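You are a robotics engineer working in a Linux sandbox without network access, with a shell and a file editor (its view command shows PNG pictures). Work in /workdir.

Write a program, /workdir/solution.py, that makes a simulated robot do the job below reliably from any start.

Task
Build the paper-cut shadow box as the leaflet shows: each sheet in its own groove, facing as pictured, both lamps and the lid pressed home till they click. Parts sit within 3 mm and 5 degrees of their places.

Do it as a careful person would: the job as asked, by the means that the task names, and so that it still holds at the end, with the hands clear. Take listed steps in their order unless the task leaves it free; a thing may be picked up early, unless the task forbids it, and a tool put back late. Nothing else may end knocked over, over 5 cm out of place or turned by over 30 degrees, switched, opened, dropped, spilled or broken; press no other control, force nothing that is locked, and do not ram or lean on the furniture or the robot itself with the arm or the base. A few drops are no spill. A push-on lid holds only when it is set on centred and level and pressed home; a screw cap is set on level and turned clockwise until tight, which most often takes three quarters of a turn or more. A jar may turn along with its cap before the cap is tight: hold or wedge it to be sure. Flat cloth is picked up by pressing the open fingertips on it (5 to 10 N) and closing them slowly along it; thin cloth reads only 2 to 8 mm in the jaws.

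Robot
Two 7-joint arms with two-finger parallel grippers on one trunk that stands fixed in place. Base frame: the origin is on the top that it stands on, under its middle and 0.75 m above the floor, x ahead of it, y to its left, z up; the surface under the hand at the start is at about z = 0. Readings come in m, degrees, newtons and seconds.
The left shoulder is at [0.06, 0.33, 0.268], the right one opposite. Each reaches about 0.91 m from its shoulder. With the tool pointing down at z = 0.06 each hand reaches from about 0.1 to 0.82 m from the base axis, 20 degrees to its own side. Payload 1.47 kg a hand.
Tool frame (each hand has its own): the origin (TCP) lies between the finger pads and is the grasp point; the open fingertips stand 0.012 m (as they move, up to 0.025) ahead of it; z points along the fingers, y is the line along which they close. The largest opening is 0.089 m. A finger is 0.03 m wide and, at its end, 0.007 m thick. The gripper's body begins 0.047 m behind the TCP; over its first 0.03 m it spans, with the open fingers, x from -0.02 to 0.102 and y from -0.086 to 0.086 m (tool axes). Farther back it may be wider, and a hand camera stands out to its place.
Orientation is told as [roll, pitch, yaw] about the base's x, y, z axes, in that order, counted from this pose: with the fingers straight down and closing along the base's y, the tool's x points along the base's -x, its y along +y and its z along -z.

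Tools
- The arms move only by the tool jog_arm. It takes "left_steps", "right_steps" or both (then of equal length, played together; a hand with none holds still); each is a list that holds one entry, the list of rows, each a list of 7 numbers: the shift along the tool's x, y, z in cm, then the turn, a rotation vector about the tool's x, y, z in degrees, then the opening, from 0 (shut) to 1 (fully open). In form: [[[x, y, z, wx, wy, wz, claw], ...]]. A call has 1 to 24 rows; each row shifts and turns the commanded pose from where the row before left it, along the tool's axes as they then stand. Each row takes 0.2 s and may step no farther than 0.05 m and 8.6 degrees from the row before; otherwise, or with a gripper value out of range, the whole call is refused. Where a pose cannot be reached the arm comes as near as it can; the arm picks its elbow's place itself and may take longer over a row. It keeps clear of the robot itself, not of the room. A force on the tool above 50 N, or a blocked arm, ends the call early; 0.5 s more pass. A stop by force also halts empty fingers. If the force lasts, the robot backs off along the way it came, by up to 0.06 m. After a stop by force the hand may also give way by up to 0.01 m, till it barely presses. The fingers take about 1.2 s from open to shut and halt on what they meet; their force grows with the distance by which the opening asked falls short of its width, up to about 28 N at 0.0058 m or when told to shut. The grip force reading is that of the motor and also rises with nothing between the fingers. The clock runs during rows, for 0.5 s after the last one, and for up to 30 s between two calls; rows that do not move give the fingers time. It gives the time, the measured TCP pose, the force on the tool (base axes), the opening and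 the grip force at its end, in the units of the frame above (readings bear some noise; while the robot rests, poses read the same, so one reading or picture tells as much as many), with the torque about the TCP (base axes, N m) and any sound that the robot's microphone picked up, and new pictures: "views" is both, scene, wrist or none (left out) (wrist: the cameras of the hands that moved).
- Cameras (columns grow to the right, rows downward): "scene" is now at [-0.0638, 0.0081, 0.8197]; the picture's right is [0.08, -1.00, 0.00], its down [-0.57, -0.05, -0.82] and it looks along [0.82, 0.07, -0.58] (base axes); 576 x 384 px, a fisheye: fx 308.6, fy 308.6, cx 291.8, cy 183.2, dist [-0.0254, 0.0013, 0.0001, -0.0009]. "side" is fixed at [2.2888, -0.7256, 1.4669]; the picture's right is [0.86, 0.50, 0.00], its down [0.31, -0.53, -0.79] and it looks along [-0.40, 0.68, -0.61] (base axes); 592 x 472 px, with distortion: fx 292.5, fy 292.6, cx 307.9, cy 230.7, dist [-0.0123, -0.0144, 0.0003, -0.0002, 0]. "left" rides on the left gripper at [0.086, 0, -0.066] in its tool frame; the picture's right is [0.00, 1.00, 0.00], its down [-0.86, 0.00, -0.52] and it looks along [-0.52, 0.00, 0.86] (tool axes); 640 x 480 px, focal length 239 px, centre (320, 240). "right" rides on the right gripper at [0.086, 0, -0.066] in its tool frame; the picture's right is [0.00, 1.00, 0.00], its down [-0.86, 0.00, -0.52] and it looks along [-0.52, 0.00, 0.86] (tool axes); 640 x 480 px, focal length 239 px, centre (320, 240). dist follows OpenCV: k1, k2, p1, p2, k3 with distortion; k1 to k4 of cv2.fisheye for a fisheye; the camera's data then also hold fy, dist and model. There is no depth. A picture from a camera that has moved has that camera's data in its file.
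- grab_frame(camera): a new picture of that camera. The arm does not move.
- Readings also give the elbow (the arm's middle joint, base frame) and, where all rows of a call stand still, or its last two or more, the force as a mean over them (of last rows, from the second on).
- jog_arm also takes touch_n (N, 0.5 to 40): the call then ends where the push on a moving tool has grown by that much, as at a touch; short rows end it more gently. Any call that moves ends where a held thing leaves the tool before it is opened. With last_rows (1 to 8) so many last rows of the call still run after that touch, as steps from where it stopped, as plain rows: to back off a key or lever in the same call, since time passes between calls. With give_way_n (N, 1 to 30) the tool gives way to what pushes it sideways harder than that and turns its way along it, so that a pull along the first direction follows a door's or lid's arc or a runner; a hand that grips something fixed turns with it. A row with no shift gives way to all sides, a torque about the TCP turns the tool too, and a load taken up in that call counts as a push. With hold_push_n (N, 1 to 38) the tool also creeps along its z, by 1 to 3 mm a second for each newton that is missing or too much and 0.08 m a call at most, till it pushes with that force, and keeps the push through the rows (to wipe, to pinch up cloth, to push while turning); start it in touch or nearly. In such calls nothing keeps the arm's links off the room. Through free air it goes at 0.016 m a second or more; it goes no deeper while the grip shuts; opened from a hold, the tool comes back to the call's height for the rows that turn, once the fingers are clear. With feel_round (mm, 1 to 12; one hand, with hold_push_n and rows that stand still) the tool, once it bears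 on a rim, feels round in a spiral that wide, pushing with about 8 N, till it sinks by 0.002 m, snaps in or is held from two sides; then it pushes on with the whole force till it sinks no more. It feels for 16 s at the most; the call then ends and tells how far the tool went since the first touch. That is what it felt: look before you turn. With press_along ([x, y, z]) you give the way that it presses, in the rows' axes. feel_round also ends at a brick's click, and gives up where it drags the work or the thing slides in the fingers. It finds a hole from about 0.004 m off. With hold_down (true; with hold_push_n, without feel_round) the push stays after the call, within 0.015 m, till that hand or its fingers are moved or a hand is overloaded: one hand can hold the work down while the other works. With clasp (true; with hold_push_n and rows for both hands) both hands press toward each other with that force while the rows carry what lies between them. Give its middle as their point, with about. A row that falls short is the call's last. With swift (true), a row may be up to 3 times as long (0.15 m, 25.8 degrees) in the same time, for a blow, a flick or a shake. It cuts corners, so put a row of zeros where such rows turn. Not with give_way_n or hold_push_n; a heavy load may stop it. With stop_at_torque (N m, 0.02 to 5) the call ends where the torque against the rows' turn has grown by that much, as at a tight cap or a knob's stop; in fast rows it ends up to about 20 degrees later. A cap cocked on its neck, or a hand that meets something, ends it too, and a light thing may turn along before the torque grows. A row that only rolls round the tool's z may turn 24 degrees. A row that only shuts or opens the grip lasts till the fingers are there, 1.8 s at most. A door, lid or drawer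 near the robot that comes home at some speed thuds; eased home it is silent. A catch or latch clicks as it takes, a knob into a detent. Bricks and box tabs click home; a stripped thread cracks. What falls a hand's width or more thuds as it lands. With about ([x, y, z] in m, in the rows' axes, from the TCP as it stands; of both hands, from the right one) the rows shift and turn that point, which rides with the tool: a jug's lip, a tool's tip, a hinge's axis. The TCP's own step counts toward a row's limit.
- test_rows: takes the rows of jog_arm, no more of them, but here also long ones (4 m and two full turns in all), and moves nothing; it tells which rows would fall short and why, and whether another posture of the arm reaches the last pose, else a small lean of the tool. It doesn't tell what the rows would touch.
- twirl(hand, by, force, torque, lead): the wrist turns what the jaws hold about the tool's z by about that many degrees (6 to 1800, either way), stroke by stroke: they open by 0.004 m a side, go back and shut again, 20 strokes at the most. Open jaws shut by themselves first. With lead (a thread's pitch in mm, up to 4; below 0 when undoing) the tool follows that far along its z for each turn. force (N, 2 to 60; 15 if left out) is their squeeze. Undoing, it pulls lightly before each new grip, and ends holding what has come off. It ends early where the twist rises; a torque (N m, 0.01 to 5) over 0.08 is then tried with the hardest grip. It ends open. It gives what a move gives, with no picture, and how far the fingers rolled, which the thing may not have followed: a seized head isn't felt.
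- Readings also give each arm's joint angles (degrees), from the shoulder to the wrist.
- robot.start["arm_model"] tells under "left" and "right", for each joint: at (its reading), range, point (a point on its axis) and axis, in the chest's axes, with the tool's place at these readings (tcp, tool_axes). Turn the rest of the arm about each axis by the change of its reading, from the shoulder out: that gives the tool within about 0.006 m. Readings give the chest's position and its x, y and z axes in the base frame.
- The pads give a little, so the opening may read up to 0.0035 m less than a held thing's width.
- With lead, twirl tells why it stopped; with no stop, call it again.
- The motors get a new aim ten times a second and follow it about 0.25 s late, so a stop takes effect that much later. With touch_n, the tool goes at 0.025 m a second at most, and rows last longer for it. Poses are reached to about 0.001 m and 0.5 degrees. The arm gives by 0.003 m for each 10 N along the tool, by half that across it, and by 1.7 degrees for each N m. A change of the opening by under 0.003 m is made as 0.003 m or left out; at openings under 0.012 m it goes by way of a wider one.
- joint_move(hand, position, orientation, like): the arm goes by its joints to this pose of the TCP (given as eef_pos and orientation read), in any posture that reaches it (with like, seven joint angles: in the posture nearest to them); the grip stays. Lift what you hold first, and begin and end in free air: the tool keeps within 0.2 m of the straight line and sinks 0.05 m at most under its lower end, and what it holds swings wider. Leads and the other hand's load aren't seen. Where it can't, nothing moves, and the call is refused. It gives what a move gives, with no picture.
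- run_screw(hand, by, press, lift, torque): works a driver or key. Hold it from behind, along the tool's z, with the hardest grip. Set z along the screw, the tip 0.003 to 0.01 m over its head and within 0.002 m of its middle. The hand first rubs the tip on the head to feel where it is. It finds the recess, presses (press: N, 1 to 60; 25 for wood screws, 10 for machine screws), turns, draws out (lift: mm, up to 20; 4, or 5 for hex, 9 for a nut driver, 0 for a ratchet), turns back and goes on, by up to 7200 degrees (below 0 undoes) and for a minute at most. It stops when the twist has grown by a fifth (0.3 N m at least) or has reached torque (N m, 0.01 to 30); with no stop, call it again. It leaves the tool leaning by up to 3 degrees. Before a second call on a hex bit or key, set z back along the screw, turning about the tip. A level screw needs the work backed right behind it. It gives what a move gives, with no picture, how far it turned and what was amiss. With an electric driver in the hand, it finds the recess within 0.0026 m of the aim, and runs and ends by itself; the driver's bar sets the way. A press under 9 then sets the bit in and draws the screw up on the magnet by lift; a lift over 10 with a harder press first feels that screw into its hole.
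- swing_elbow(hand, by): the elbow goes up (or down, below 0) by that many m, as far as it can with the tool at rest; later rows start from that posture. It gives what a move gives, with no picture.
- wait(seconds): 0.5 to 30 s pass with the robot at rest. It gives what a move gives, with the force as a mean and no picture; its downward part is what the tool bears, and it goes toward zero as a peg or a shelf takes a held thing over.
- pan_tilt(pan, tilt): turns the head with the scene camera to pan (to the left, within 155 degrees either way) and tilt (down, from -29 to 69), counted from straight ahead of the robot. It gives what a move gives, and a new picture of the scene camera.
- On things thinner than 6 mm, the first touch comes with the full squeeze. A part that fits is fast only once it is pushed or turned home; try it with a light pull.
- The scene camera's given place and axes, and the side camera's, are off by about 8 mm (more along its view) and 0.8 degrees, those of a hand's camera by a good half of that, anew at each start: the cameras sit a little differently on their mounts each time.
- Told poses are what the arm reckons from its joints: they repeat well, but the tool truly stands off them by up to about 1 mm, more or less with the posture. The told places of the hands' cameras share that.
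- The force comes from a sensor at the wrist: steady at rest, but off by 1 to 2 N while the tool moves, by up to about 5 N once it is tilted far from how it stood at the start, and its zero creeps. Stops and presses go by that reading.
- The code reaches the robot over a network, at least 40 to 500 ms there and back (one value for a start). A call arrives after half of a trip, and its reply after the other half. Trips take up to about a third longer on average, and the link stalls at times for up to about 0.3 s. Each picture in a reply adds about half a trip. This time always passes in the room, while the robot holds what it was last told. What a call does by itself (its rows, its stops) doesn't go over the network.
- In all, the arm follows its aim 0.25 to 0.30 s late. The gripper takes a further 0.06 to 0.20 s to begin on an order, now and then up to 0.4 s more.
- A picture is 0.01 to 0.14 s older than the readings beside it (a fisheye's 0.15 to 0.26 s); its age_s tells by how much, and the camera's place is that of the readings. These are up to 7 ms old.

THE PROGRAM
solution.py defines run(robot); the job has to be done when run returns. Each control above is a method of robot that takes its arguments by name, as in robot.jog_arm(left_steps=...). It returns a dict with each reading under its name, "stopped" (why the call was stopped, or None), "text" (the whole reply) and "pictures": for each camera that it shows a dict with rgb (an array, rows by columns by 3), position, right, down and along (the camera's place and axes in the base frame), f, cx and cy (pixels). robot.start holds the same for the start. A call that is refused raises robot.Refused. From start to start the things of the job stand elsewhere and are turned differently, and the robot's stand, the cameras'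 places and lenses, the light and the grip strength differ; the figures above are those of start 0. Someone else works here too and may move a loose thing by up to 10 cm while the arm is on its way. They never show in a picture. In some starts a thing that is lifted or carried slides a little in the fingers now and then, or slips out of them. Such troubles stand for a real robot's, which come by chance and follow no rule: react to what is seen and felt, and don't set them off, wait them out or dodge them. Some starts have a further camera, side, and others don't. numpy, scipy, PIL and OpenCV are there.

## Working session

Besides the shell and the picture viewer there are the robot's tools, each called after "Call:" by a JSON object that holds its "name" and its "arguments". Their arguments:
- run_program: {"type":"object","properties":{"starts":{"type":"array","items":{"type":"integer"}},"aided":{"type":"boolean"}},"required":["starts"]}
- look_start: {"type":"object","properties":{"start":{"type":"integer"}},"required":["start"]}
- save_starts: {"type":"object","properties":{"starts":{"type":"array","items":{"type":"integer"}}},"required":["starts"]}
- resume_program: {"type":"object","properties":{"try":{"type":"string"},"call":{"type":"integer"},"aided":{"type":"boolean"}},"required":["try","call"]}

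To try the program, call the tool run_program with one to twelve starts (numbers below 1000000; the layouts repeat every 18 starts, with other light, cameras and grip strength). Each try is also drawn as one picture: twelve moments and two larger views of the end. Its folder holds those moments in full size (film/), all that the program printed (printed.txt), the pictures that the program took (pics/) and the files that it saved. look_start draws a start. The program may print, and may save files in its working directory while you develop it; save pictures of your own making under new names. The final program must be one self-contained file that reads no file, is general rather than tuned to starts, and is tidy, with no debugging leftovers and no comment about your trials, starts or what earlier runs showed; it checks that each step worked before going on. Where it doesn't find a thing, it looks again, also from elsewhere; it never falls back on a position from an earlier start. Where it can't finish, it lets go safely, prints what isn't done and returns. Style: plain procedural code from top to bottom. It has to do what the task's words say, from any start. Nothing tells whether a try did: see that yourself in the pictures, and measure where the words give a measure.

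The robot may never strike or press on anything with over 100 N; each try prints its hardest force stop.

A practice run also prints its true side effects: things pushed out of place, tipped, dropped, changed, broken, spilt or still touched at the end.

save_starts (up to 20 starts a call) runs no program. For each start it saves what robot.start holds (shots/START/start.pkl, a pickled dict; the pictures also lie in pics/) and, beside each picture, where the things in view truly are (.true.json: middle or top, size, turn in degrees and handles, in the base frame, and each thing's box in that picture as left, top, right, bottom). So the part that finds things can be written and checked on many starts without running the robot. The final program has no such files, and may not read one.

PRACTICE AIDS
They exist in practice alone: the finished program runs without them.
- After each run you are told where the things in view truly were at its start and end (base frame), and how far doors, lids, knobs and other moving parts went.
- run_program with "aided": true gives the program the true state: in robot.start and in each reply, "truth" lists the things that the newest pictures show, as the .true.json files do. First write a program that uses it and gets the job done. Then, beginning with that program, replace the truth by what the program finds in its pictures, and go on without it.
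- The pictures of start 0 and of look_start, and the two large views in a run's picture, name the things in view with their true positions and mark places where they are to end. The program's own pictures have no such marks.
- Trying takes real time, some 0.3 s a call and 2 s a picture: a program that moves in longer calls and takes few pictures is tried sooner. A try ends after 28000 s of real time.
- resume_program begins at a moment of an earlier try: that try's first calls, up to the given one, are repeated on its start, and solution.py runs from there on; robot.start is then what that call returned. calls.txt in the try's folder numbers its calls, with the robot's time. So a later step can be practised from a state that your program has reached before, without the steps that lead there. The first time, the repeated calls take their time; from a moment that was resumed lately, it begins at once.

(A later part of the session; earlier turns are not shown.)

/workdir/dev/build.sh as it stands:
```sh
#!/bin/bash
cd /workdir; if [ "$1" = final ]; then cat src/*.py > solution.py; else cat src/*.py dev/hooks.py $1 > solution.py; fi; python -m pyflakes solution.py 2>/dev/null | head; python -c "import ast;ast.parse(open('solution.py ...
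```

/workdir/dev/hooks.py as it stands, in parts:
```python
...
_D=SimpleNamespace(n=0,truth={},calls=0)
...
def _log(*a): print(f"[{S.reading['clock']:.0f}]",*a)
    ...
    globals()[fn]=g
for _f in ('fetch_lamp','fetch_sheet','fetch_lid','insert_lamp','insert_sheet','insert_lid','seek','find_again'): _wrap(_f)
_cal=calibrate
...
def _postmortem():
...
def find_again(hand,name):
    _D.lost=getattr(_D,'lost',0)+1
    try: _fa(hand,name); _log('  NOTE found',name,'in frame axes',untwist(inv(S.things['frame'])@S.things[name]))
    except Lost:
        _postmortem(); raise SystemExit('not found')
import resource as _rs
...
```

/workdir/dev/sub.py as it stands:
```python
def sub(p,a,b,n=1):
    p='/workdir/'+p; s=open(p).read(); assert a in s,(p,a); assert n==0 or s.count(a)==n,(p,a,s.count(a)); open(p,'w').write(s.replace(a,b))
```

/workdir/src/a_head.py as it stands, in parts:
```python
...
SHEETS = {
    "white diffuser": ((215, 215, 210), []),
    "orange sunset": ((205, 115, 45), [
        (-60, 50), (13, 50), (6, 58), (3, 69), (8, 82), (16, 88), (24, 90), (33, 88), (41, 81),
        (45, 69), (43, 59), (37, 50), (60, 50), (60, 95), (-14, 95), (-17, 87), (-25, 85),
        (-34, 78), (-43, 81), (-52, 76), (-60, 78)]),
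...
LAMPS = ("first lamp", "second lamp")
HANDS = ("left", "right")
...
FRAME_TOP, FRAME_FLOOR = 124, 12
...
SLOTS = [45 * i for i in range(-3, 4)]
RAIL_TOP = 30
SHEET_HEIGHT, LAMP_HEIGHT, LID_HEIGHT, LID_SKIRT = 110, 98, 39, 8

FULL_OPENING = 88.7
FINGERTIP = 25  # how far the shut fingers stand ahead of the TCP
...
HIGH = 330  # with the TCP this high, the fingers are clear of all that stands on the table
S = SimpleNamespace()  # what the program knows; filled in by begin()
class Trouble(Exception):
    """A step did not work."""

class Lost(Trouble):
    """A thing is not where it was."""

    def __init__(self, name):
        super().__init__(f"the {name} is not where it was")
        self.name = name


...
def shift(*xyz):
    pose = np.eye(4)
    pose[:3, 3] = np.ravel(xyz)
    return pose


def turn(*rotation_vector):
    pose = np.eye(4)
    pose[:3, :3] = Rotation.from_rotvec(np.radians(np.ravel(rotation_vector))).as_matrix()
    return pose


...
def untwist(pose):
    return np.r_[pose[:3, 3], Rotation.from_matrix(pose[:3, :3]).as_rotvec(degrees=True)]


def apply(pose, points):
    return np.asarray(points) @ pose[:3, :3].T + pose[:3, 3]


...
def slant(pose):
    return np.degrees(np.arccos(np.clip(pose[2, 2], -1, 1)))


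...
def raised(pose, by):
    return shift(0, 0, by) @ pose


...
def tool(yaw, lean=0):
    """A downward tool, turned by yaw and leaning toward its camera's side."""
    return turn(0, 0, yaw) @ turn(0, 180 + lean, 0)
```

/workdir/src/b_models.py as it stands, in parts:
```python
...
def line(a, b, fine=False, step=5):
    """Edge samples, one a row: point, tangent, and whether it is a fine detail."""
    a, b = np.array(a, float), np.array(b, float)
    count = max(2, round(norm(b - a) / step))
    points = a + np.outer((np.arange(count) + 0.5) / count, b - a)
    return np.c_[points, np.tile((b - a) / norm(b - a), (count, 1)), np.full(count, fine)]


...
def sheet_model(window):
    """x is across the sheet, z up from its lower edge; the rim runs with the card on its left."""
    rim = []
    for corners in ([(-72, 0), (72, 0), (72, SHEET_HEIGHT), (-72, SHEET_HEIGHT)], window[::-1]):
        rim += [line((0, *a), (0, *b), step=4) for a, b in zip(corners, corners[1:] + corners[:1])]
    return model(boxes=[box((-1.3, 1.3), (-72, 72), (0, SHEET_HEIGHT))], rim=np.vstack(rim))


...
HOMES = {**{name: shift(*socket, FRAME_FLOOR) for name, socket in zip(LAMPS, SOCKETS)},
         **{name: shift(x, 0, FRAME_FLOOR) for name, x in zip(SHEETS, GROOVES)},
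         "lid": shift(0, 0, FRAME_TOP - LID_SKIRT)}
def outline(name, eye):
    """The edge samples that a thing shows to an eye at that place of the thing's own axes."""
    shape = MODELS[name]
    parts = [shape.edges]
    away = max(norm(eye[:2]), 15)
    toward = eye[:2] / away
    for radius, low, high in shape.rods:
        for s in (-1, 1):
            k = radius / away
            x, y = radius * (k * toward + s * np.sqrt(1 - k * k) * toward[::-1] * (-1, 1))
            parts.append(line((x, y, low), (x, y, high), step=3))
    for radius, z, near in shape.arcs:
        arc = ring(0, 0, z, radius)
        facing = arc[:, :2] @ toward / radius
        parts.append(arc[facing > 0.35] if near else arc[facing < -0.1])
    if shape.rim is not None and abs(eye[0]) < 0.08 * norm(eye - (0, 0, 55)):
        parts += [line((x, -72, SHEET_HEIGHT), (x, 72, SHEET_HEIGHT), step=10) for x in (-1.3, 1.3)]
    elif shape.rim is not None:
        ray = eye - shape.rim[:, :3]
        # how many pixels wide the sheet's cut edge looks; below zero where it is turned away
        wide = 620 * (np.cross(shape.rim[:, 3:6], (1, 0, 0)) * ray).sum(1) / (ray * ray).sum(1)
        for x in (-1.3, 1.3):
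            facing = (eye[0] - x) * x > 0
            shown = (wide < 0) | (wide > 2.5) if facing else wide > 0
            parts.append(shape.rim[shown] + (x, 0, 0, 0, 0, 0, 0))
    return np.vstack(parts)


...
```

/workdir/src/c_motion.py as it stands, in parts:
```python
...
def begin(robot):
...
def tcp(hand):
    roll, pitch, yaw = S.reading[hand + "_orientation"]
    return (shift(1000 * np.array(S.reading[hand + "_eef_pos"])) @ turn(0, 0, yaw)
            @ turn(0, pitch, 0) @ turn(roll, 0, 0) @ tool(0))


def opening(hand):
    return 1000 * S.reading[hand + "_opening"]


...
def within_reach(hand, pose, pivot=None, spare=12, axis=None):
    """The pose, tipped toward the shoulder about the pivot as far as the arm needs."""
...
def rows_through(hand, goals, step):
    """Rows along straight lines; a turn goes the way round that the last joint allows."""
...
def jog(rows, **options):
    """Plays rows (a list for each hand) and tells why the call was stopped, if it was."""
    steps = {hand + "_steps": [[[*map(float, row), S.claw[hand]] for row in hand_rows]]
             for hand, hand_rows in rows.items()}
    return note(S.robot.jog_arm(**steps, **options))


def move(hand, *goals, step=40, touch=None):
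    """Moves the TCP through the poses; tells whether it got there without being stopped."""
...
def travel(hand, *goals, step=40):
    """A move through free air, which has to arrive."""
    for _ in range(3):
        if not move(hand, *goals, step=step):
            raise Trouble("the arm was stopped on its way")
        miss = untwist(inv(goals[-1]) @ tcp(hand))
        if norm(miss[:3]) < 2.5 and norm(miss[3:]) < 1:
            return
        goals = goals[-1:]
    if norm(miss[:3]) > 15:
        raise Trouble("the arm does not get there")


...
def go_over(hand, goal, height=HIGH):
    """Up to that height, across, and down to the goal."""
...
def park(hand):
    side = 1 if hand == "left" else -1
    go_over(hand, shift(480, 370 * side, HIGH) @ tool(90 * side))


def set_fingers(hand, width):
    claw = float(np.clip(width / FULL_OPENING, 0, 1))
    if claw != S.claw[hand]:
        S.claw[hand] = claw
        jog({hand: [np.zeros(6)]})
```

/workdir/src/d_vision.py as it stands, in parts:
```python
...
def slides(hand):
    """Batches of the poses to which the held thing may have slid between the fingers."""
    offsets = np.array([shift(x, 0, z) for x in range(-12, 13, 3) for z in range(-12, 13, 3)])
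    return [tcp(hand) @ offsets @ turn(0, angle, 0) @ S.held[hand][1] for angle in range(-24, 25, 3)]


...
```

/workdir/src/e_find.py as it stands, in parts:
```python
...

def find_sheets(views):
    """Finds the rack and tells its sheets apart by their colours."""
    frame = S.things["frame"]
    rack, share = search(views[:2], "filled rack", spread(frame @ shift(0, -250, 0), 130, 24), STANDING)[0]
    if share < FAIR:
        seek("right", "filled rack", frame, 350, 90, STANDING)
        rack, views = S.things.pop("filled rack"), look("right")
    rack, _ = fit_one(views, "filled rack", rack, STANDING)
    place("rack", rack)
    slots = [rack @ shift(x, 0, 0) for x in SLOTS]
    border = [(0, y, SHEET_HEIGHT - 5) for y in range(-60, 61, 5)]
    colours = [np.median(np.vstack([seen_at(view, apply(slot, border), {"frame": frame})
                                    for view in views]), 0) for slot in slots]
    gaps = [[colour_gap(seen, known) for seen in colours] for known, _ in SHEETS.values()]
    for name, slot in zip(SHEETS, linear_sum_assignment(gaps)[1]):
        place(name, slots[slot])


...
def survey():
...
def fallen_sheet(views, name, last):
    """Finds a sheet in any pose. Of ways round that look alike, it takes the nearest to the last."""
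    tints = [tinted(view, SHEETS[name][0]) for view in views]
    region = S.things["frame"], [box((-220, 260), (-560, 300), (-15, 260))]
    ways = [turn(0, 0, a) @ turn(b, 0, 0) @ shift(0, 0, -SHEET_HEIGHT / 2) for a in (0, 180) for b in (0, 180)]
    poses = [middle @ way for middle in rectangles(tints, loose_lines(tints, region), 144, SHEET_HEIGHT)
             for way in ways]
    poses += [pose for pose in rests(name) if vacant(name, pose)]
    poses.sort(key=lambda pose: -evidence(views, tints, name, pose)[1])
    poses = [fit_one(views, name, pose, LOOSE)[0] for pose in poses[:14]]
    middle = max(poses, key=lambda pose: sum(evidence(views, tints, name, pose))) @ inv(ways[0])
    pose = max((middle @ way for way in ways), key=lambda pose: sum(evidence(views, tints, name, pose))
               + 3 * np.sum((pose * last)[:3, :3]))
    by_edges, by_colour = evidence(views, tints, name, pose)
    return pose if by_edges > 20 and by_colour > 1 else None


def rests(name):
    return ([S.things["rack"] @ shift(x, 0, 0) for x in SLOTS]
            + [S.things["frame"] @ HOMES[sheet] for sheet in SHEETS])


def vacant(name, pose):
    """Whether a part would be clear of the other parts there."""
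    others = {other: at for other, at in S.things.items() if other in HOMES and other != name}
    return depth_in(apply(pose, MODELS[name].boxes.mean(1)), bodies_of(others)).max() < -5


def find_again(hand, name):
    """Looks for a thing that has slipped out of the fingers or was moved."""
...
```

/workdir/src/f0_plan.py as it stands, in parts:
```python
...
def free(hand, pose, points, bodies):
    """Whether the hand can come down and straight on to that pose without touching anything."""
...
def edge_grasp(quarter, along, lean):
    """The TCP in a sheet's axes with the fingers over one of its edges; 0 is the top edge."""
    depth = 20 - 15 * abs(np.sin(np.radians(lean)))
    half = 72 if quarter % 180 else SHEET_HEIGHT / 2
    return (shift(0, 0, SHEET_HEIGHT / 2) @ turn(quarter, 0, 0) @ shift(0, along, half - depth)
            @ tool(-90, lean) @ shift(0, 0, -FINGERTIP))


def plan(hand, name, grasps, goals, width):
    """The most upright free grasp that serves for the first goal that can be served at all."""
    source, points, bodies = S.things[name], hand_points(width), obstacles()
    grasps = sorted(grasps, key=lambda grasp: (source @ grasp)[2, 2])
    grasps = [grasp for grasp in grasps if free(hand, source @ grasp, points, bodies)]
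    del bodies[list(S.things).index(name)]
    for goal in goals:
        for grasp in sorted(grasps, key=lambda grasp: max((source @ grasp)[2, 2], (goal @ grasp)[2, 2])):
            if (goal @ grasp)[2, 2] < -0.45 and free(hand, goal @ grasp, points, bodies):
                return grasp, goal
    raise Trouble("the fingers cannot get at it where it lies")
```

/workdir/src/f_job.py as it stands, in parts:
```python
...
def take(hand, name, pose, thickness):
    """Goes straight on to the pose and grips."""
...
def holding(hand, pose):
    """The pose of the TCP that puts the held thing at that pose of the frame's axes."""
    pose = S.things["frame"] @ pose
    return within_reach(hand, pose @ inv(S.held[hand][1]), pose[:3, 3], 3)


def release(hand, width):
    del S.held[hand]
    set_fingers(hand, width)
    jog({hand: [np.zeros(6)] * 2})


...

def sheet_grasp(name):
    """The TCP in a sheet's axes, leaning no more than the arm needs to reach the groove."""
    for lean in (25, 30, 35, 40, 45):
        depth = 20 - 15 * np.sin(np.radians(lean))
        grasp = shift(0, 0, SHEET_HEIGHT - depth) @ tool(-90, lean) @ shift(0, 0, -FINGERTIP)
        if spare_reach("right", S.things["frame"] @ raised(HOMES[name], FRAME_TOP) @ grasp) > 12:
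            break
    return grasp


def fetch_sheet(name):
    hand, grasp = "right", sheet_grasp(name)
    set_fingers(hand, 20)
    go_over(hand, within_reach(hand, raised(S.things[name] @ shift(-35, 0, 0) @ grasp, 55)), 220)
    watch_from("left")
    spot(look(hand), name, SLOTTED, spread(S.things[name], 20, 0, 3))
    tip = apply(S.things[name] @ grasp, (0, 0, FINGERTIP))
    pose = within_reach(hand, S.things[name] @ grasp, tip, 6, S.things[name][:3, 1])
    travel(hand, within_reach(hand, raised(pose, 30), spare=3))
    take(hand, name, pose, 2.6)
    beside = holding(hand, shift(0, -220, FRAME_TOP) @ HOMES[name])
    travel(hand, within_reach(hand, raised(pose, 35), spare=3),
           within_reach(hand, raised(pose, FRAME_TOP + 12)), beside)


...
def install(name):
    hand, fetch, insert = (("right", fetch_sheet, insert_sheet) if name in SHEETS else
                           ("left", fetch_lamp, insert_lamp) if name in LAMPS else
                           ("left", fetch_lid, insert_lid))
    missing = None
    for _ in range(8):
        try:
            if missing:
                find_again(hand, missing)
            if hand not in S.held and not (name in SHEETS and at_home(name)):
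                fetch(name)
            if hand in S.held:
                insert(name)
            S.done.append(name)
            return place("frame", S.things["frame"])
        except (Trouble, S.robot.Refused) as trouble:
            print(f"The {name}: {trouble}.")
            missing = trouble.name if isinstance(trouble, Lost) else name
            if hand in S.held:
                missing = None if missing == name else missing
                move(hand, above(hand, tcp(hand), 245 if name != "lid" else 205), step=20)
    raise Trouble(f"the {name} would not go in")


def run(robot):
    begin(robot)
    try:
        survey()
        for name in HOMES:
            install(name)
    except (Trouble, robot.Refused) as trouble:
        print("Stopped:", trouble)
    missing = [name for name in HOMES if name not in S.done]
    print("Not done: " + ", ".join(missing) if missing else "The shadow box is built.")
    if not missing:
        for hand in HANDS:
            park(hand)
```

```bash
cd /workdir && python - <<'E'
import sys; sys.path.insert(0,'dev')
from sub import sub
sub('src/b_models.py','''        parts += [line((x, -72, SHEET_HEIGHT), (x, 72, SHEET_HEIGHT), step=10) for x in (-1.3, 1.3)]
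''','''        a, b = max(zip(CORNERS, CORNERS[1:] + CORNERS[:1]),
                   key=lambda side: -norm(np.mean(side, 0) - eye[1:]) - norm(np.mean(side, 0) - (0, 55)) * 0.9)
        parts += [line((x, *a), (x, *b), step=10) for x in (-1.3, 1.3)]
''')
sub('src/b_models.py','''        a, b = max(zip(CORNERS, CORNERS[1:] + CORNERS[:1]),
                   key=lambda side: -norm(np.mean(side, 0) - eye[1:]) - norm(np.mean(side, 0) - (0, 55)) * 0.9)
''','''        # seen edge-on, a sheet shows only the edge that is turned to the eye
        a, b = min(zip(CORNERS, CORNERS[1:] + CORNERS[:1]), key=lambda side: norm(np.mean(side, 0) - eye[1:]))
''')
sub('src/b_models.py','''    for corners in ([(-72, 0), (72, 0), (72, SHEET_HEIGHT), (-72, SHEET_HEIGHT)], window[::-1]):''','''    for corners in (CORNERS, window[::-1]):''')
sub('src/a_head.py','''SHEET_HEIGHT, LAMP_HEIGHT, LID_HEIGHT, LID_SKIRT = 110, 98, 39, 8
''','''SHEET_HEIGHT, LAMP_HEIGHT, LID_HEIGHT, LID_SKIRT = 110, 98, 39, 8
CORNERS = [(-72, 0), (72, 0), (72, SHEET_HEIGHT), (-72, SHEET_HEIGHT)]
''')
sub('src/a_head.py','''class Lost(Trouble):''','''class Blocked(Exception):
    """An arm ran into something where the way should have been free."""


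class Lost(Trouble):''')
sub('src/c_motion.py','''            raise Trouble("the arm was stopped on its way")''','''            raise Blocked(f"the {hand} arm was stopped on its way")''')
sub('src/d_vision.py','''for x in range(-12, 13, 3) for z in range(-12, 13, 3)])''','''for x in range(-18, 19, 3) for z in range(-18, 19, 3)])''')
sub('src/f0_plan.py','''    grasps = sorted(grasps, key=lambda grasp: (source @ grasp)[2, 2])
''','')
sub('src/f0_plan.py','''        for grasp in sorted(grasps, key=lambda grasp: max((source @ grasp)[2, 2], (goal @ grasp)[2, 2])):
            if (goal @ grasp)[2, 2] < -0.45 and free(hand, goal @ grasp, points, bodies):''','''        for grasp in sorted(grasps, key=lambda grasp: -min(slant(source @ grasp), slant(goal @ grasp)) // 10):
            if slant(goal @ grasp) > 115 and free(hand, goal @ grasp, points, bodies):''')
sub('src/f_job.py','''def sheet_grasp(name):''','''def set_aside(hand, goal):
    """Stands the held part at a pose in the rack or on the board, and lets go."""
    pose = goal @ inv(S.held[hand][1])
    go_over(hand, within_reach(hand, raised(pose, 45), spare=3), HIGH + 20)
    for beside in (0, 2.5, -2.5):
        pose = within_reach(hand, goal @ shift(beside, 0, 0) @ inv(S.held[hand][1]), spare=3)
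        travel(hand, within_reach(hand, raised(pose, 45), spare=3))
        move(hand, raised(pose, -3), step=4, touch=3)
        if (tcp(hand) - pose)[2, 3] < 15:
            break
    release(hand, opening(hand) + 16)
    travel(hand, tcp(hand) @ shift(0, 0, -35))


def stand_up(name):
    """Takes a fallen sheet by any free edge and stands it in the rack, as nearly right as can be."""
    hand, source = "right", S.things[name]
    grasps = [edge_grasp(quarter, along, lean) @ turn(0, 0, roll) for along in (0, 18, -18, 36, -36)
              for quarter in (0, 90, 180, 270) for lean in range(-60, 61, 15) for roll in (0, 180)]
    slots = sorted((slot for slot in rack_slots() if vacant(name, slot)),
                   key=lambda slot: abs(slot[0, 3] - 520))
    on_side = [shift(0, -66, 72) @ turn(0, 0, yaw) @ turn(quarter, 0, 0) @ shift(0, 0, -SHEET_HEIGHT / 2)
               for yaw in (0, 180) for quarter in (90, 270)]
    goals = [slot @ way for way in (np.eye(4), turn(0, 0, 180), *on_side) for slot in slots]
    grasp, goal = plan(hand, name, grasps, goals, 18)
    set_fingers(hand, 18)
    go_over(hand, source @ grasp @ shift(0, 0, -35))
    take(hand, name, source @ grasp, 2.6)
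    upward = (0, 0, 1) - source[2, 0] * source[:3, 0]
    if not move(hand, within_reach(hand, shift(60 * upward) @ source @ grasp, spare=3), step=5, touch=6):
        release(hand, 18)
        raise Trouble("it is caught where it lies")
    set_aside(hand, goal)


def in_rack(name):
    misses = [untwist(inv(slot) @ S.things[name]) for slot in rack_slots()]
    return any((abs(miss) < (8, 45, 8, 5, 6, 8)).all() for miss in misses)


def sheet_grasp(name):''')
sub('src/f_job.py','''        depth = 20 - 15 * np.sin(np.radians(lean))
        grasp = shift(0, 0, SHEET_HEIGHT - depth) @ tool(-90, lean) @ shift(0, 0, -FINGERTIP)
''','''        grasp = edge_grasp(0, 0, lean)
''')
sub('src/f_job.py','''    hand, grasp = "right", sheet_grasp(name)
    set_fingers(hand, 20)
''','''    hand, grasp = "right", sheet_grasp(name)
    for _ in range(4):
        if not in_rack(name):
            stand_up(name)
            find_again(hand, name)
    if not in_rack(name):
        raise Trouble("it does not stay upright in the rack")
    set_fingers(hand, 20)
''')
sub('src/e_find.py','''def rests(name):
    return ([S.things["rack"] @ shift(x, 0, 0) for x in SLOTS]
            + [S.things["frame"] @ HOMES[sheet] for sheet in SHEETS])


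''','')
sub('src/e_find.py','''    poses += [pose for pose in rests(name) if vacant(name, pose)]
''','''    poses += rack_slots() + [S.things["frame"] @ HOMES[sheet] for sheet in SHEETS]
''')
sub('src/e_find.py','''def find_sheets(views):''','''def rack_slots():
    return [S.things["rack"] @ shift(x, 0, 0) for x in SLOTS]


def find_sheets(views):''')
sub('src/e_find.py','''    slots = [rack @ shift(x, 0, 0) for x in SLOTS]
''','''    slots = rack_slots()
''')
s=open('src/f_job.py').read()
s=s[:s.index('def run(robot)')]+'''def withdraw(hand):
    """Puts back what the hand still holds, and takes the hand clear."""
    try:
        if hand in S.held:
            name = S.held[hand][0]
            set_aside(hand, S.stores[name] @ shift(0, -45 * (name in LAMPS), 0))
        park(hand)
    except (Trouble, Blocked, S.robot.Refused) as trouble:
        print(f"The {hand} hand stays where it is: {trouble}.")


def run(robot):
    begin(robot)
    try:
        survey()
        for name in HOMES:
            install(name)
    except (Trouble, Blocked, robot.Refused) as trouble:
        print(f"Stopped: {trouble}.")
    for hand in sorted(HANDS, key=lambda hand: hand in S.held):
        withdraw(hand)
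    missing = [name for name in HOMES if name not in S.done]
    print("Not done: " + ", ".join(missing) if missing else "The shadow box is built.")
'''
s=s.replace('''    for _ in range(8):
        try:
            if missing:''','''    for _ in range(6):
        try:
            if missing:''')
open('src/f_job.py','w').write(s)
sub('dev/hooks.py',"'seek','find_again')","'seek','find_again','stand_up','set_aside')")
sub('dev/hooks.py','''untwist(inv(S.things['frame'])@S.things[name]))
    except Lost:
        _postmortem(); raise SystemExit('not found')''','''untwist(inv(S.things['frame'])@S.things[name]),f'v{_D.n}',_terr(name))
    except Lost: _log('  NOTE not found',_terr(name)); raise
def _terr(name):
    t=_D.last.get(name.split()[0].replace('gold','gold-edged'))
    return t and (t['centre'],t['tilt'],'err',(apply(S.things[name],(0,0,55))-1000*np.array(t['centre'])).round())
_D.last={}
_note=note
def note(r):
    for t in r.get('truth') or []: _D.last[t['name'].split()[0]]=t
    return _note(r)
_plan=plan
def plan(hand,name,*a):
    g,goal=_plan(hand,name,*a); _log('  NOTE plan slants',round(180-slant(S.things[name]@g)),round(180-slant(goal@g)),'goal',untwist(inv(S.things['rack'])@goal).round()); return g,goal''')
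E
cat > dev/x_drop.py <<'E'

_D.rng=None; _D.dropped=[]
_travel=travel
def travel(hand,*goals,**k):
    """dev: lets some sheets go on their way to the groove"""
    if _D.rng is None: _D.rng=np.random.default_rng(int(S.robot.start['pictures']['left']['rgb'].sum())+_SEED)
    name=S.held.get(hand,[None])[0]
    if name in SHEETS and len(goals)==3 and name not in _D.dropped and _D.rng.random()<_P:
        _D.dropped.append(name); _travel(hand,*goals[:2])
        rows=rows_through(hand,[goals[2],holding(hand,raised(HOMES[name],FRAME_TOP-FRAME_FLOOR+8))],40)
        n=int(_D.rng.integers(1,len(rows)+1)); jog({hand:rows[:n]}); S.aim[hand]=tcp(hand); S.things[name]=tcp(hand)@S.held[hand][1]
        _log('NOTE dropped',name,untwist(inv(S.things['frame'])@S.things[name])[:3].round())
        S.claw[hand]=.14; jog({hand:[np.zeros(6)]*3}); del S.held[hand]; raise Lost(name)
    return _travel(hand,*goals,**k)
_SEED=0; _P=.5
E
dev/build.sh dev/x_drop.py
```

```text
1446 solution.py
```

Call:
{"name": "run_program", "arguments": {"starts": [0,2,4,6,7,8,10,14], "aided": true}}

```text
start 0: the program ran to its end; ended at 348 s after 179 calls; force stops 0; side effects: none; picture: runs/022_start0/film.png
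truly, at the start (base frame, m): grooved frame middle [0.61, 0.051, 0.074], turned 93.0 degrees; gold-edged pane middle [0.659, -0.187, 0.067], turned 93.0 degrees; black fir cutout middle [0.569, -0.192, 0.067], turned 93.0 degrees; blue boat cutout middle [0.749, -0.182, 0.067], turned 93.0 degrees; green hill cutout middle [0.524, -0.195, 0.067], turned 93.0 degrees; purple mountain cutout middle [0.704, -0.184, 0.067], turned 93.0 degrees; orange sunset cutout middle [0.614, -0.19, 0.067], turned 93.0 degrees; white diffuser middle [0.479, -0.197, 0.067], turned 93.0 degrees; battery lamp middle [0.479, 0.233, 0.061], turned 93.0 degrees; battery lamp middle [0.474, 0.323, 0.061], turned 93.0 degrees; oak lid middle [0.614, 0.305, 0.031], turned 162.0 degrees; leaflet middle [0.288, 0.101, 0.133], turned 97.0 degrees
truly, at the end (base frame, m): grooved frame middle [0.611, 0.05, 0.074], turned 93.0 degrees; gold-edged pane middle [0.659, -0.187, 0.067], turned 93.0 degrees; black fir cutout middle [0.569, -0.192, 0.067], turned 93.0 degrees; blue boat cutout middle [0.749, -0.182, 0.067], turned 93.0 degrees; green hill cutout middle [0.524, -0.195, 0.067], turned 93.0 degrees; purple mountain cutout middle [0.704, -0.184, 0.067], turned 93.0 degrees; orange sunset cutout middle [0.483, -0.262, 0.084], turned -177.0 degrees; white diffuser middle [0.591, 0.05, 0.079], turned 93.0 degrees; battery lamp middle [0.569, 0.012, 0.073], turned 94.0 degrees; battery lamp middle [0.565, 0.084, 0.073], turned 93.0 degrees; oak lid middle [0.614, 0.305, 0.031], turned 162.0 degrees; leaflet middle [0.288, 0.101, 0.133], turned 97.0 degrees; tied bouquet middle [0.137, -0.62, 0.222], turned 87.0 degrees
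Not done: orange sunset, purple mountain, green hill, blue boat, black fir, gold pane, lid

start 2: the program ran to its end; ended at 792 s after 330 calls; force stops 0; side effects: none; picture: runs/022_start2/film.png
truly, at the start (base frame, m): grooved frame middle [0.61, 0.001, 0.074], turned 93.0 degrees; gold-edged pane middle [0.659, -0.237, 0.067], turned 93.0 degrees; black fir cutout middle [0.569, -0.242, 0.067], turned 93.0 degrees; blue boat cutout middle [0.749, -0.232, 0.067], turned 93.0 degrees; green hill cutout middle [0.524, -0.245, 0.067], turned 93.0 degrees; purple mountain cutout middle [0.704, -0.234, 0.067], turned 93.0 degrees; orange sunset cutout middle [0.614, -0.239, 0.067], turned 93.0 degrees; white diffuser middle [0.479, -0.247, 0.067], turned 93.0 degrees; battery lamp middle [0.479, 0.184, 0.061], turned 93.0 degrees; battery lamp middle [0.474, 0.273, 0.061], turned 93.0 degrees; oak lid middle [0.686, 0.222, 0.031], turned 100.0 degrees; tied bouquet middle [0.137, -0.672, 0.221], turned 90.0 degrees; leaflet middle [0.264, 0.016, 0.133], turned 92.0 degrees; glass jar middle [0.153, -0.665, 0.079], turned 90.0 degrees
truly, at the end (base frame, m): grooved frame middle [0.61, 0.001, 0.074], turned 93.0 degrees; gold-edged pane middle [0.659, -0.237, 0.067], turned 93.0 degrees; black fir cutout middle [0.568, -0.242, 0.067], turned 93.0 degrees; blue boat cutout middle [0.749, -0.232, 0.067], turned 93.0 degrees; green hill cutout middle [0.524, -0.245, 0.067], turned 93.0 degrees; purple mountain cutout middle [0.704, -0.234, 0.067], turned 93.0 degrees; orange sunset cutout middle [0.614, -0.239, 0.067], turned 93.0 degrees; white diffuser middle [0.571, -0.238, 0.082], turned 94.0 degrees; battery lamp middle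 [0.569, -0.038, 0.073], turned 93.0 degrees; battery lamp middle [0.564, 0.034, 0.073], turned 93.0 degrees; oak lid middle [0.686, 0.222, 0.031], turned 100.0 degrees; tied bouquet middle [0.137, -0.672, 0.221], turned 90.0 degrees
Not done: white diffuser, orange sunset, purple mountain, green hill, blue boat, black fir, gold pane, lid

start 4: the program ran to its end; ended at 283 s after 131 calls; force stops 0; side effects: none; picture: runs/022_start4/film.png
truly, at the start (base frame, m): grooved frame middle [0.56, 0.051, 0.074], turned 93.0 degrees; gold-edged pane middle [0.609, -0.187, 0.067], turned 93.0 degrees; black fir cutout middle [0.519, -0.192, 0.067], turned 93.0 degrees; blue boat cutout middle [0.699, -0.182, 0.067], turned 93.0 degrees; green hill cutout middle [0.474, -0.195, 0.067], turned 93.0 degrees; purple mountain cutout middle [0.654, -0.184, 0.067], turned 93.0 degrees; orange sunset cutout middle [0.564, -0.19, 0.067], turned 93.0 degrees; white diffuser middle [0.429, -0.197, 0.067], turned 93.0 degrees; battery lamp middle [0.429, 0.233, 0.061], turned 93.0 degrees; battery lamp middle [0.424, 0.323, 0.061], turned 93.0 degrees; oak lid middle [0.596, 0.288, 0.031], turned 93.0 degrees; leaflet middle [0.22, -0.043, 0.133], turned 89.0 degrees; shadow box board middle [0.55, 0.05, 0.021], turned 93.0 degrees
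truly, at the end (base frame, m): grooved frame middle [0.563, 0.004, 0.074], turned 93.0 degrees; gold-edged pane middle [0.609, -0.187, 0.067], turned 93.0 degrees; black fir cutout middle [0.519, -0.192, 0.067], turned 93.0 degrees; blue boat cutout middle [0.699, -0.182, 0.067], turned 93.0 degrees; green hill cutout middle [0.474, -0.195, 0.067], turned 93.0 degrees; purple mountain cutout middle [0.654, -0.184, 0.067], turned 93.0 degrees; orange sunset cutout middle [0.564, -0.19, 0.067], turned 93.0 degrees; white diffuser middle [0.429, -0.197, 0.067], turned 93.0 degrees; battery lamp middle [0.429, 0.233, 0.061], turned 93.0 degrees; battery lamp middle [0.424, 0.323, 0.061], turned 93.0 degrees; oak lid middle [0.596, 0.288, 0.031], turned 93.0 degrees
Not done: first lamp, second lamp, white diffuser, orange sunset, purple mountain, green hill, blue boat, black fir, gold pane, lid

start 6: the program ran to its end; ended at 460 s after 229 calls; force stops 0; side effects: none; picture: runs/022_start6/film.png
truly, at the start (base frame, m): grooved frame middle [0.61, 0.001, 0.074], turned 93.0 degrees; gold-edged pane middle [0.659, -0.237, 0.067], turned 93.0 degrees; black fir cutout middle [0.569, -0.242, 0.067], turned 93.0 degrees; blue boat cutout middle [0.749, -0.232, 0.067], turned 93.0 degrees; green hill cutout middle [0.524, -0.245, 0.067], turned 93.0 degrees; purple mountain cutout middle [0.704, -0.234, 0.067], turned 93.0 degrees; orange sunset cutout middle [0.614, -0.24, 0.067], turned 93.0 degrees; white diffuser middle [0.479, -0.247, 0.067], turned 93.0 degrees; battery lamp middle [0.479, 0.183, 0.061], turned 93.0 degrees; battery lamp middle [0.474, 0.273, 0.061], turned 93.0 degrees; oak lid middle [0.691, 0.292, 0.03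], turned 88.0 degrees; leaflet middle [0.268, 0.073, 0.133], turned 88.0 degrees; shadow box board middle [0.6, 0.0, 0.021], turned 93.0 degrees
truly, at the end (base frame, m): grooved frame middle [0.611, 0.0, 0.074], turned 93.0 degrees; gold-edged pane middle [0.659, -0.237, 0.067], turned 93.0 degrees; black fir cutout middle [0.569, -0.242, 0.067], turned 93.0 degrees; blue boat cutout middle [0.749, -0.232, 0.067], turned 93.0 degrees; green hill cutout middle [0.524, -0.245, 0.067], turned 93.0 degrees; purple mountain cutout middle [0.704, -0.234, 0.067], turned 93.0 degrees; orange sunset cutout middle [0.614, -0.24, 0.067], turned 93.0 degrees; white diffuser middle [0.483, -0.315, 0.084], turned -177.0 degrees; battery lamp middle [0.569, -0.038, 0.073], turned 93.0 degrees; battery lamp middle [0.565, 0.033, 0.073], turned 93.0 degrees; oak lid middle [0.691, 0.292, 0.03], turned 88.0 degrees; leaflet middle [0.268, 0.073, 0.133], turned 88.0 degrees; tied bouquet middle [0.138, -0.671, 0.221], turned 89.0 degrees
Not done: white diffuser, orange sunset, purple mountain, green hill, blue boat, black fir, gold pane, lid

start 7: the program ran to its end; ended at 717 s after 387 calls; force stops 0; side effects: none; picture: runs/022_start7/film.png
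truly, at the start (base frame, m): grooved frame middle [0.61, -0.049, 0.074], turned 93.0 degrees; gold-edged pane middle [0.659, -0.287, 0.067], turned 93.0 degrees; black fir cutout middle [0.569, -0.292, 0.067], turned 93.0 degrees; blue boat cutout middle [0.749, -0.282, 0.067], turned 93.0 degrees; green hill cutout middle [0.524, -0.295, 0.067], turned 93.0 degrees; purple mountain cutout middle [0.704, -0.284, 0.067], turned 93.0 degrees; orange sunset cutout middle [0.614, -0.289, 0.067], turned 93.0 degrees; white diffuser middle [0.479, -0.297, 0.067], turned 93.0 degrees; battery lamp middle [0.479, 0.134, 0.061], turned 93.0 degrees; battery lamp middle [0.474, 0.223, 0.061], turned 93.0 degrees; oak lid middle [0.623, 0.168, 0.031], turned -6.0 degrees; tied bouquet middle [0.137, -0.722, 0.221], turned 90.0 degrees; glass jar middle [0.153, -0.715, 0.079], turned 90.0 degrees; leaflet middle [0.279, -0.051, 0.133], turned 94.0 degrees
truly, at the end (base frame, m): grooved frame middle [0.61, -0.049, 0.074], turned 93.0 degrees; gold-edged pane middle [0.668, -0.047, 0.079], turned 93.0 degrees; black fir cutout middle [0.656, -0.047, 0.079], turned 93.0 degrees; blue boat cutout middle [0.643, -0.048, 0.079], turned 93.0 degrees; green hill cutout middle [0.629, -0.048, 0.079], turned 93.0 degrees; purple mountain cutout middle [0.616, -0.049, 0.079], turned 93.0 degrees; orange sunset cutout middle [0.604, -0.049, 0.079], turned 93.0 degrees; white diffuser middle [0.59, -0.051, 0.079], turned 93.0 degrees; battery lamp middle [0.564, -0.016, 0.073], turned 93.0 degrees; oak lid middle [0.61, -0.049, 0.148], turned -87.0 degrees; leaflet middle [0.279, -0.051, 0.133], turned 94.0 degrees
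The shadow box is built.

start 8: the program ran to its end; ended at 458 s after 225 calls; force stops 0; side effects: none; picture: runs/022_start8/film.png
truly, at the start (base frame, m): grooved frame middle [0.56, 0.001, 0.074], turned 93.0 degrees; gold-edged pane middle [0.609, -0.237, 0.067], turned 93.0 degrees; black fir cutout middle [0.519, -0.242, 0.067], turned 93.0 degrees; blue boat cutout middle [0.699, -0.232, 0.067], turned 93.0 degrees; green hill cutout middle [0.474, -0.245, 0.067], turned 93.0 degrees; purple mountain cutout middle [0.654, -0.234, 0.067], turned 93.0 degrees; orange sunset cutout middle [0.564, -0.239, 0.067], turned 93.0 degrees; white diffuser middle [0.429, -0.247, 0.067], turned 93.0 degrees; battery lamp middle [0.429, 0.184, 0.061], turned 93.0 degrees; battery lamp middle [0.424, 0.273, 0.061], turned 93.0 degrees; oak lid middle [0.626, 0.226, 0.031], turned 11.0 degrees; tied bouquet middle [0.087, -0.672, 0.221], turned 90.0 degrees; leaflet middle [0.228, 0.034, 0.133], turned 86.0 degrees; glass jar middle [0.103, -0.665, 0.079], turned 90.0 degrees; shadow box board middle [0.55, 0.0, 0.021], turned 93.0 degrees
truly, at the end (base frame, m): grooved frame middle [0.562, 0.002, 0.074], turned 93.0 degrees; gold-edged pane middle [0.609, -0.237, 0.067], turned 93.0 degrees; black fir cutout middle [0.519, -0.242, 0.067], turned 93.0 degrees; blue boat cutout middle [0.699, -0.232, 0.067], turned 93.0 degrees; green hill cutout middle [0.474, -0.245, 0.067], turned 93.0 degrees; purple mountain cutout middle [0.654, -0.234, 0.067], turned 93.0 degrees; orange sunset cutout middle [0.564, -0.239, 0.067], turned 93.0 degrees; white diffuser middle [0.431, -0.313, 0.084], turned 3.0 degrees; battery lamp middle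 [0.52, -0.036, 0.073], turned 93.0 degrees; battery lamp middle [0.516, 0.035, 0.073], turned 93.0 degrees; oak lid middle [0.626, 0.226, 0.031], turned 11.0 degrees
Not done: white diffuser, orange sunset, purple mountain, green hill, blue boat, black fir, gold pane, lid

start 10: the program ran to its end; ended at 253 s after 136 calls; force stops 0; side effects: none; picture: runs/022_start10/film.png
truly, at the start (base frame, m): grooved frame middle [0.56, 0.051, 0.074], turned 93.0 degrees; gold-edged pane middle [0.609, -0.187, 0.067], turned 93.0 degrees; black fir cutout middle [0.519, -0.192, 0.067], turned 93.0 degrees; blue boat cutout middle [0.699, -0.182, 0.067], turned 93.0 degrees; green hill cutout middle [0.474, -0.195, 0.067], turned 93.0 degrees; purple mountain cutout middle [0.654, -0.184, 0.067], turned 93.0 degrees; orange sunset cutout middle [0.564, -0.189, 0.067], turned 93.0 degrees; white diffuser middle [0.429, -0.197, 0.067], turned 93.0 degrees; battery lamp middle [0.429, 0.234, 0.061], turned 93.0 degrees; battery lamp middle [0.424, 0.323, 0.061], turned 93.0 degrees; oak lid middle [0.614, 0.257, 0.031], turned 20.0 degrees; red t-shirt middle [0.582, -0.719, 0.032], its own corners (two of the hem, then the upper outer ends) [[0.66, -0.709, 0.001], [0.589, -0.722, 0.001], [0.527, -0.623, 0.001], [0.641, -0.792, 0.001]], the middle of its top edge [0.497, -0.701, 0.005], 20% lying open; tied bouquet middle [0.087, -0.622, 0.221], turned 90.0 degrees; leaflet middle [0.207, -0.002, 0.133], turned 97.0 degrees; glass jar middle [0.103, -0.615, 0.079], turned 90.0 degrees; bead spoon middle [0.441, -0.998, 0.007], turned -178.0 degrees
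truly, at the end (base frame, m): grooved frame middle [0.561, 0.051, 0.074], turned 93.0 degrees; gold-edged pane middle [0.609, -0.187, 0.067], turned 93.0 degrees; black fir cutout middle [0.519, -0.192, 0.067], turned 93.0 degrees; blue boat cutout middle [0.699, -0.182, 0.067], turned 93.0 degrees; green hill cutout middle [0.474, -0.195, 0.067], turned 93.0 degrees; purple mountain cutout middle [0.654, -0.184, 0.067], turned 93.0 degrees; orange sunset cutout middle [0.564, -0.189, 0.067], turned 93.0 degrees; white diffuser middle [0.542, 0.035, 0.153], turned 94.0 degrees; battery lamp middle [0.519, 0.012, 0.073], turned 93.0 degrees; battery lamp middle [0.515, 0.084, 0.073], turned 93.0 degrees; oak lid middle [0.614, 0.257, 0.031], turned 20.0 degrees
Not done: white diffuser, orange sunset, purple mountain, green hill, blue boat, black fir, gold pane, lid

start 14: the program ran to its end; ended at 437 s after 230 calls; force stops 0; side effects: none; picture: runs/022_start14/film.png
truly, at the start (base frame, m): grooved frame middle [0.51, -0.049, 0.074], turned 93.0 degrees; gold-edged pane middle [0.559, -0.287, 0.067], turned 93.0 degrees; black fir cutout middle [0.469, -0.292, 0.067], turned 93.0 degrees; blue boat cutout middle [0.649, -0.282, 0.067], turned 93.0 degrees; green hill cutout middle [0.424, -0.295, 0.067], turned 93.0 degrees; purple mountain cutout middle [0.604, -0.284, 0.067], turned 93.0 degrees; orange sunset cutout middle [0.514, -0.29, 0.067], turned 93.0 degrees; white diffuser middle [0.379, -0.297, 0.067], turned 93.0 degrees; battery lamp middle [0.379, 0.133, 0.061], turned 93.0 degrees; battery lamp middle [0.374, 0.223, 0.061], turned 93.0 degrees; oak lid middle [0.579, 0.191, 0.031], turned -47.0 degrees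; leaflet middle [0.186, 0.041, 0.133], turned 97.0 degrees; shadow box board middle [0.5, -0.05, 0.021], turned 93.0 degrees
truly, at the end (base frame, m): grooved frame middle [0.511, -0.05, 0.074], turned 93.0 degrees; gold-edged pane middle [0.558, -0.287, 0.067], turned 93.0 degrees; black fir cutout middle [0.469, -0.292, 0.067], turned 93.0 degrees; blue boat cutout middle [0.65, -0.282, 0.067], turned 93.0 degrees; green hill cutout middle [0.424, -0.295, 0.067], turned 93.0 degrees; purple mountain cutout middle [0.604, -0.275, 0.063], turned 94.0 degrees; orange sunset cutout middle [0.504, -0.051, 0.079], turned 93.0 degrees; white diffuser middle [0.491, -0.051, 0.079], turned 93.0 degrees; battery lamp middle [0.469, -0.088, 0.073], turned 93.0 degrees; battery lamp middle [0.465, -0.016, 0.073], turned 94.0 degrees; oak lid middle [0.579, 0.191, 0.031], turned -47.0 degrees; shadow box board middle [0.5, -0.05, 0.021], turned 93.0 degrees
Not done: purple mountain, green hill, blue boat, black fir, gold pane, lid
```

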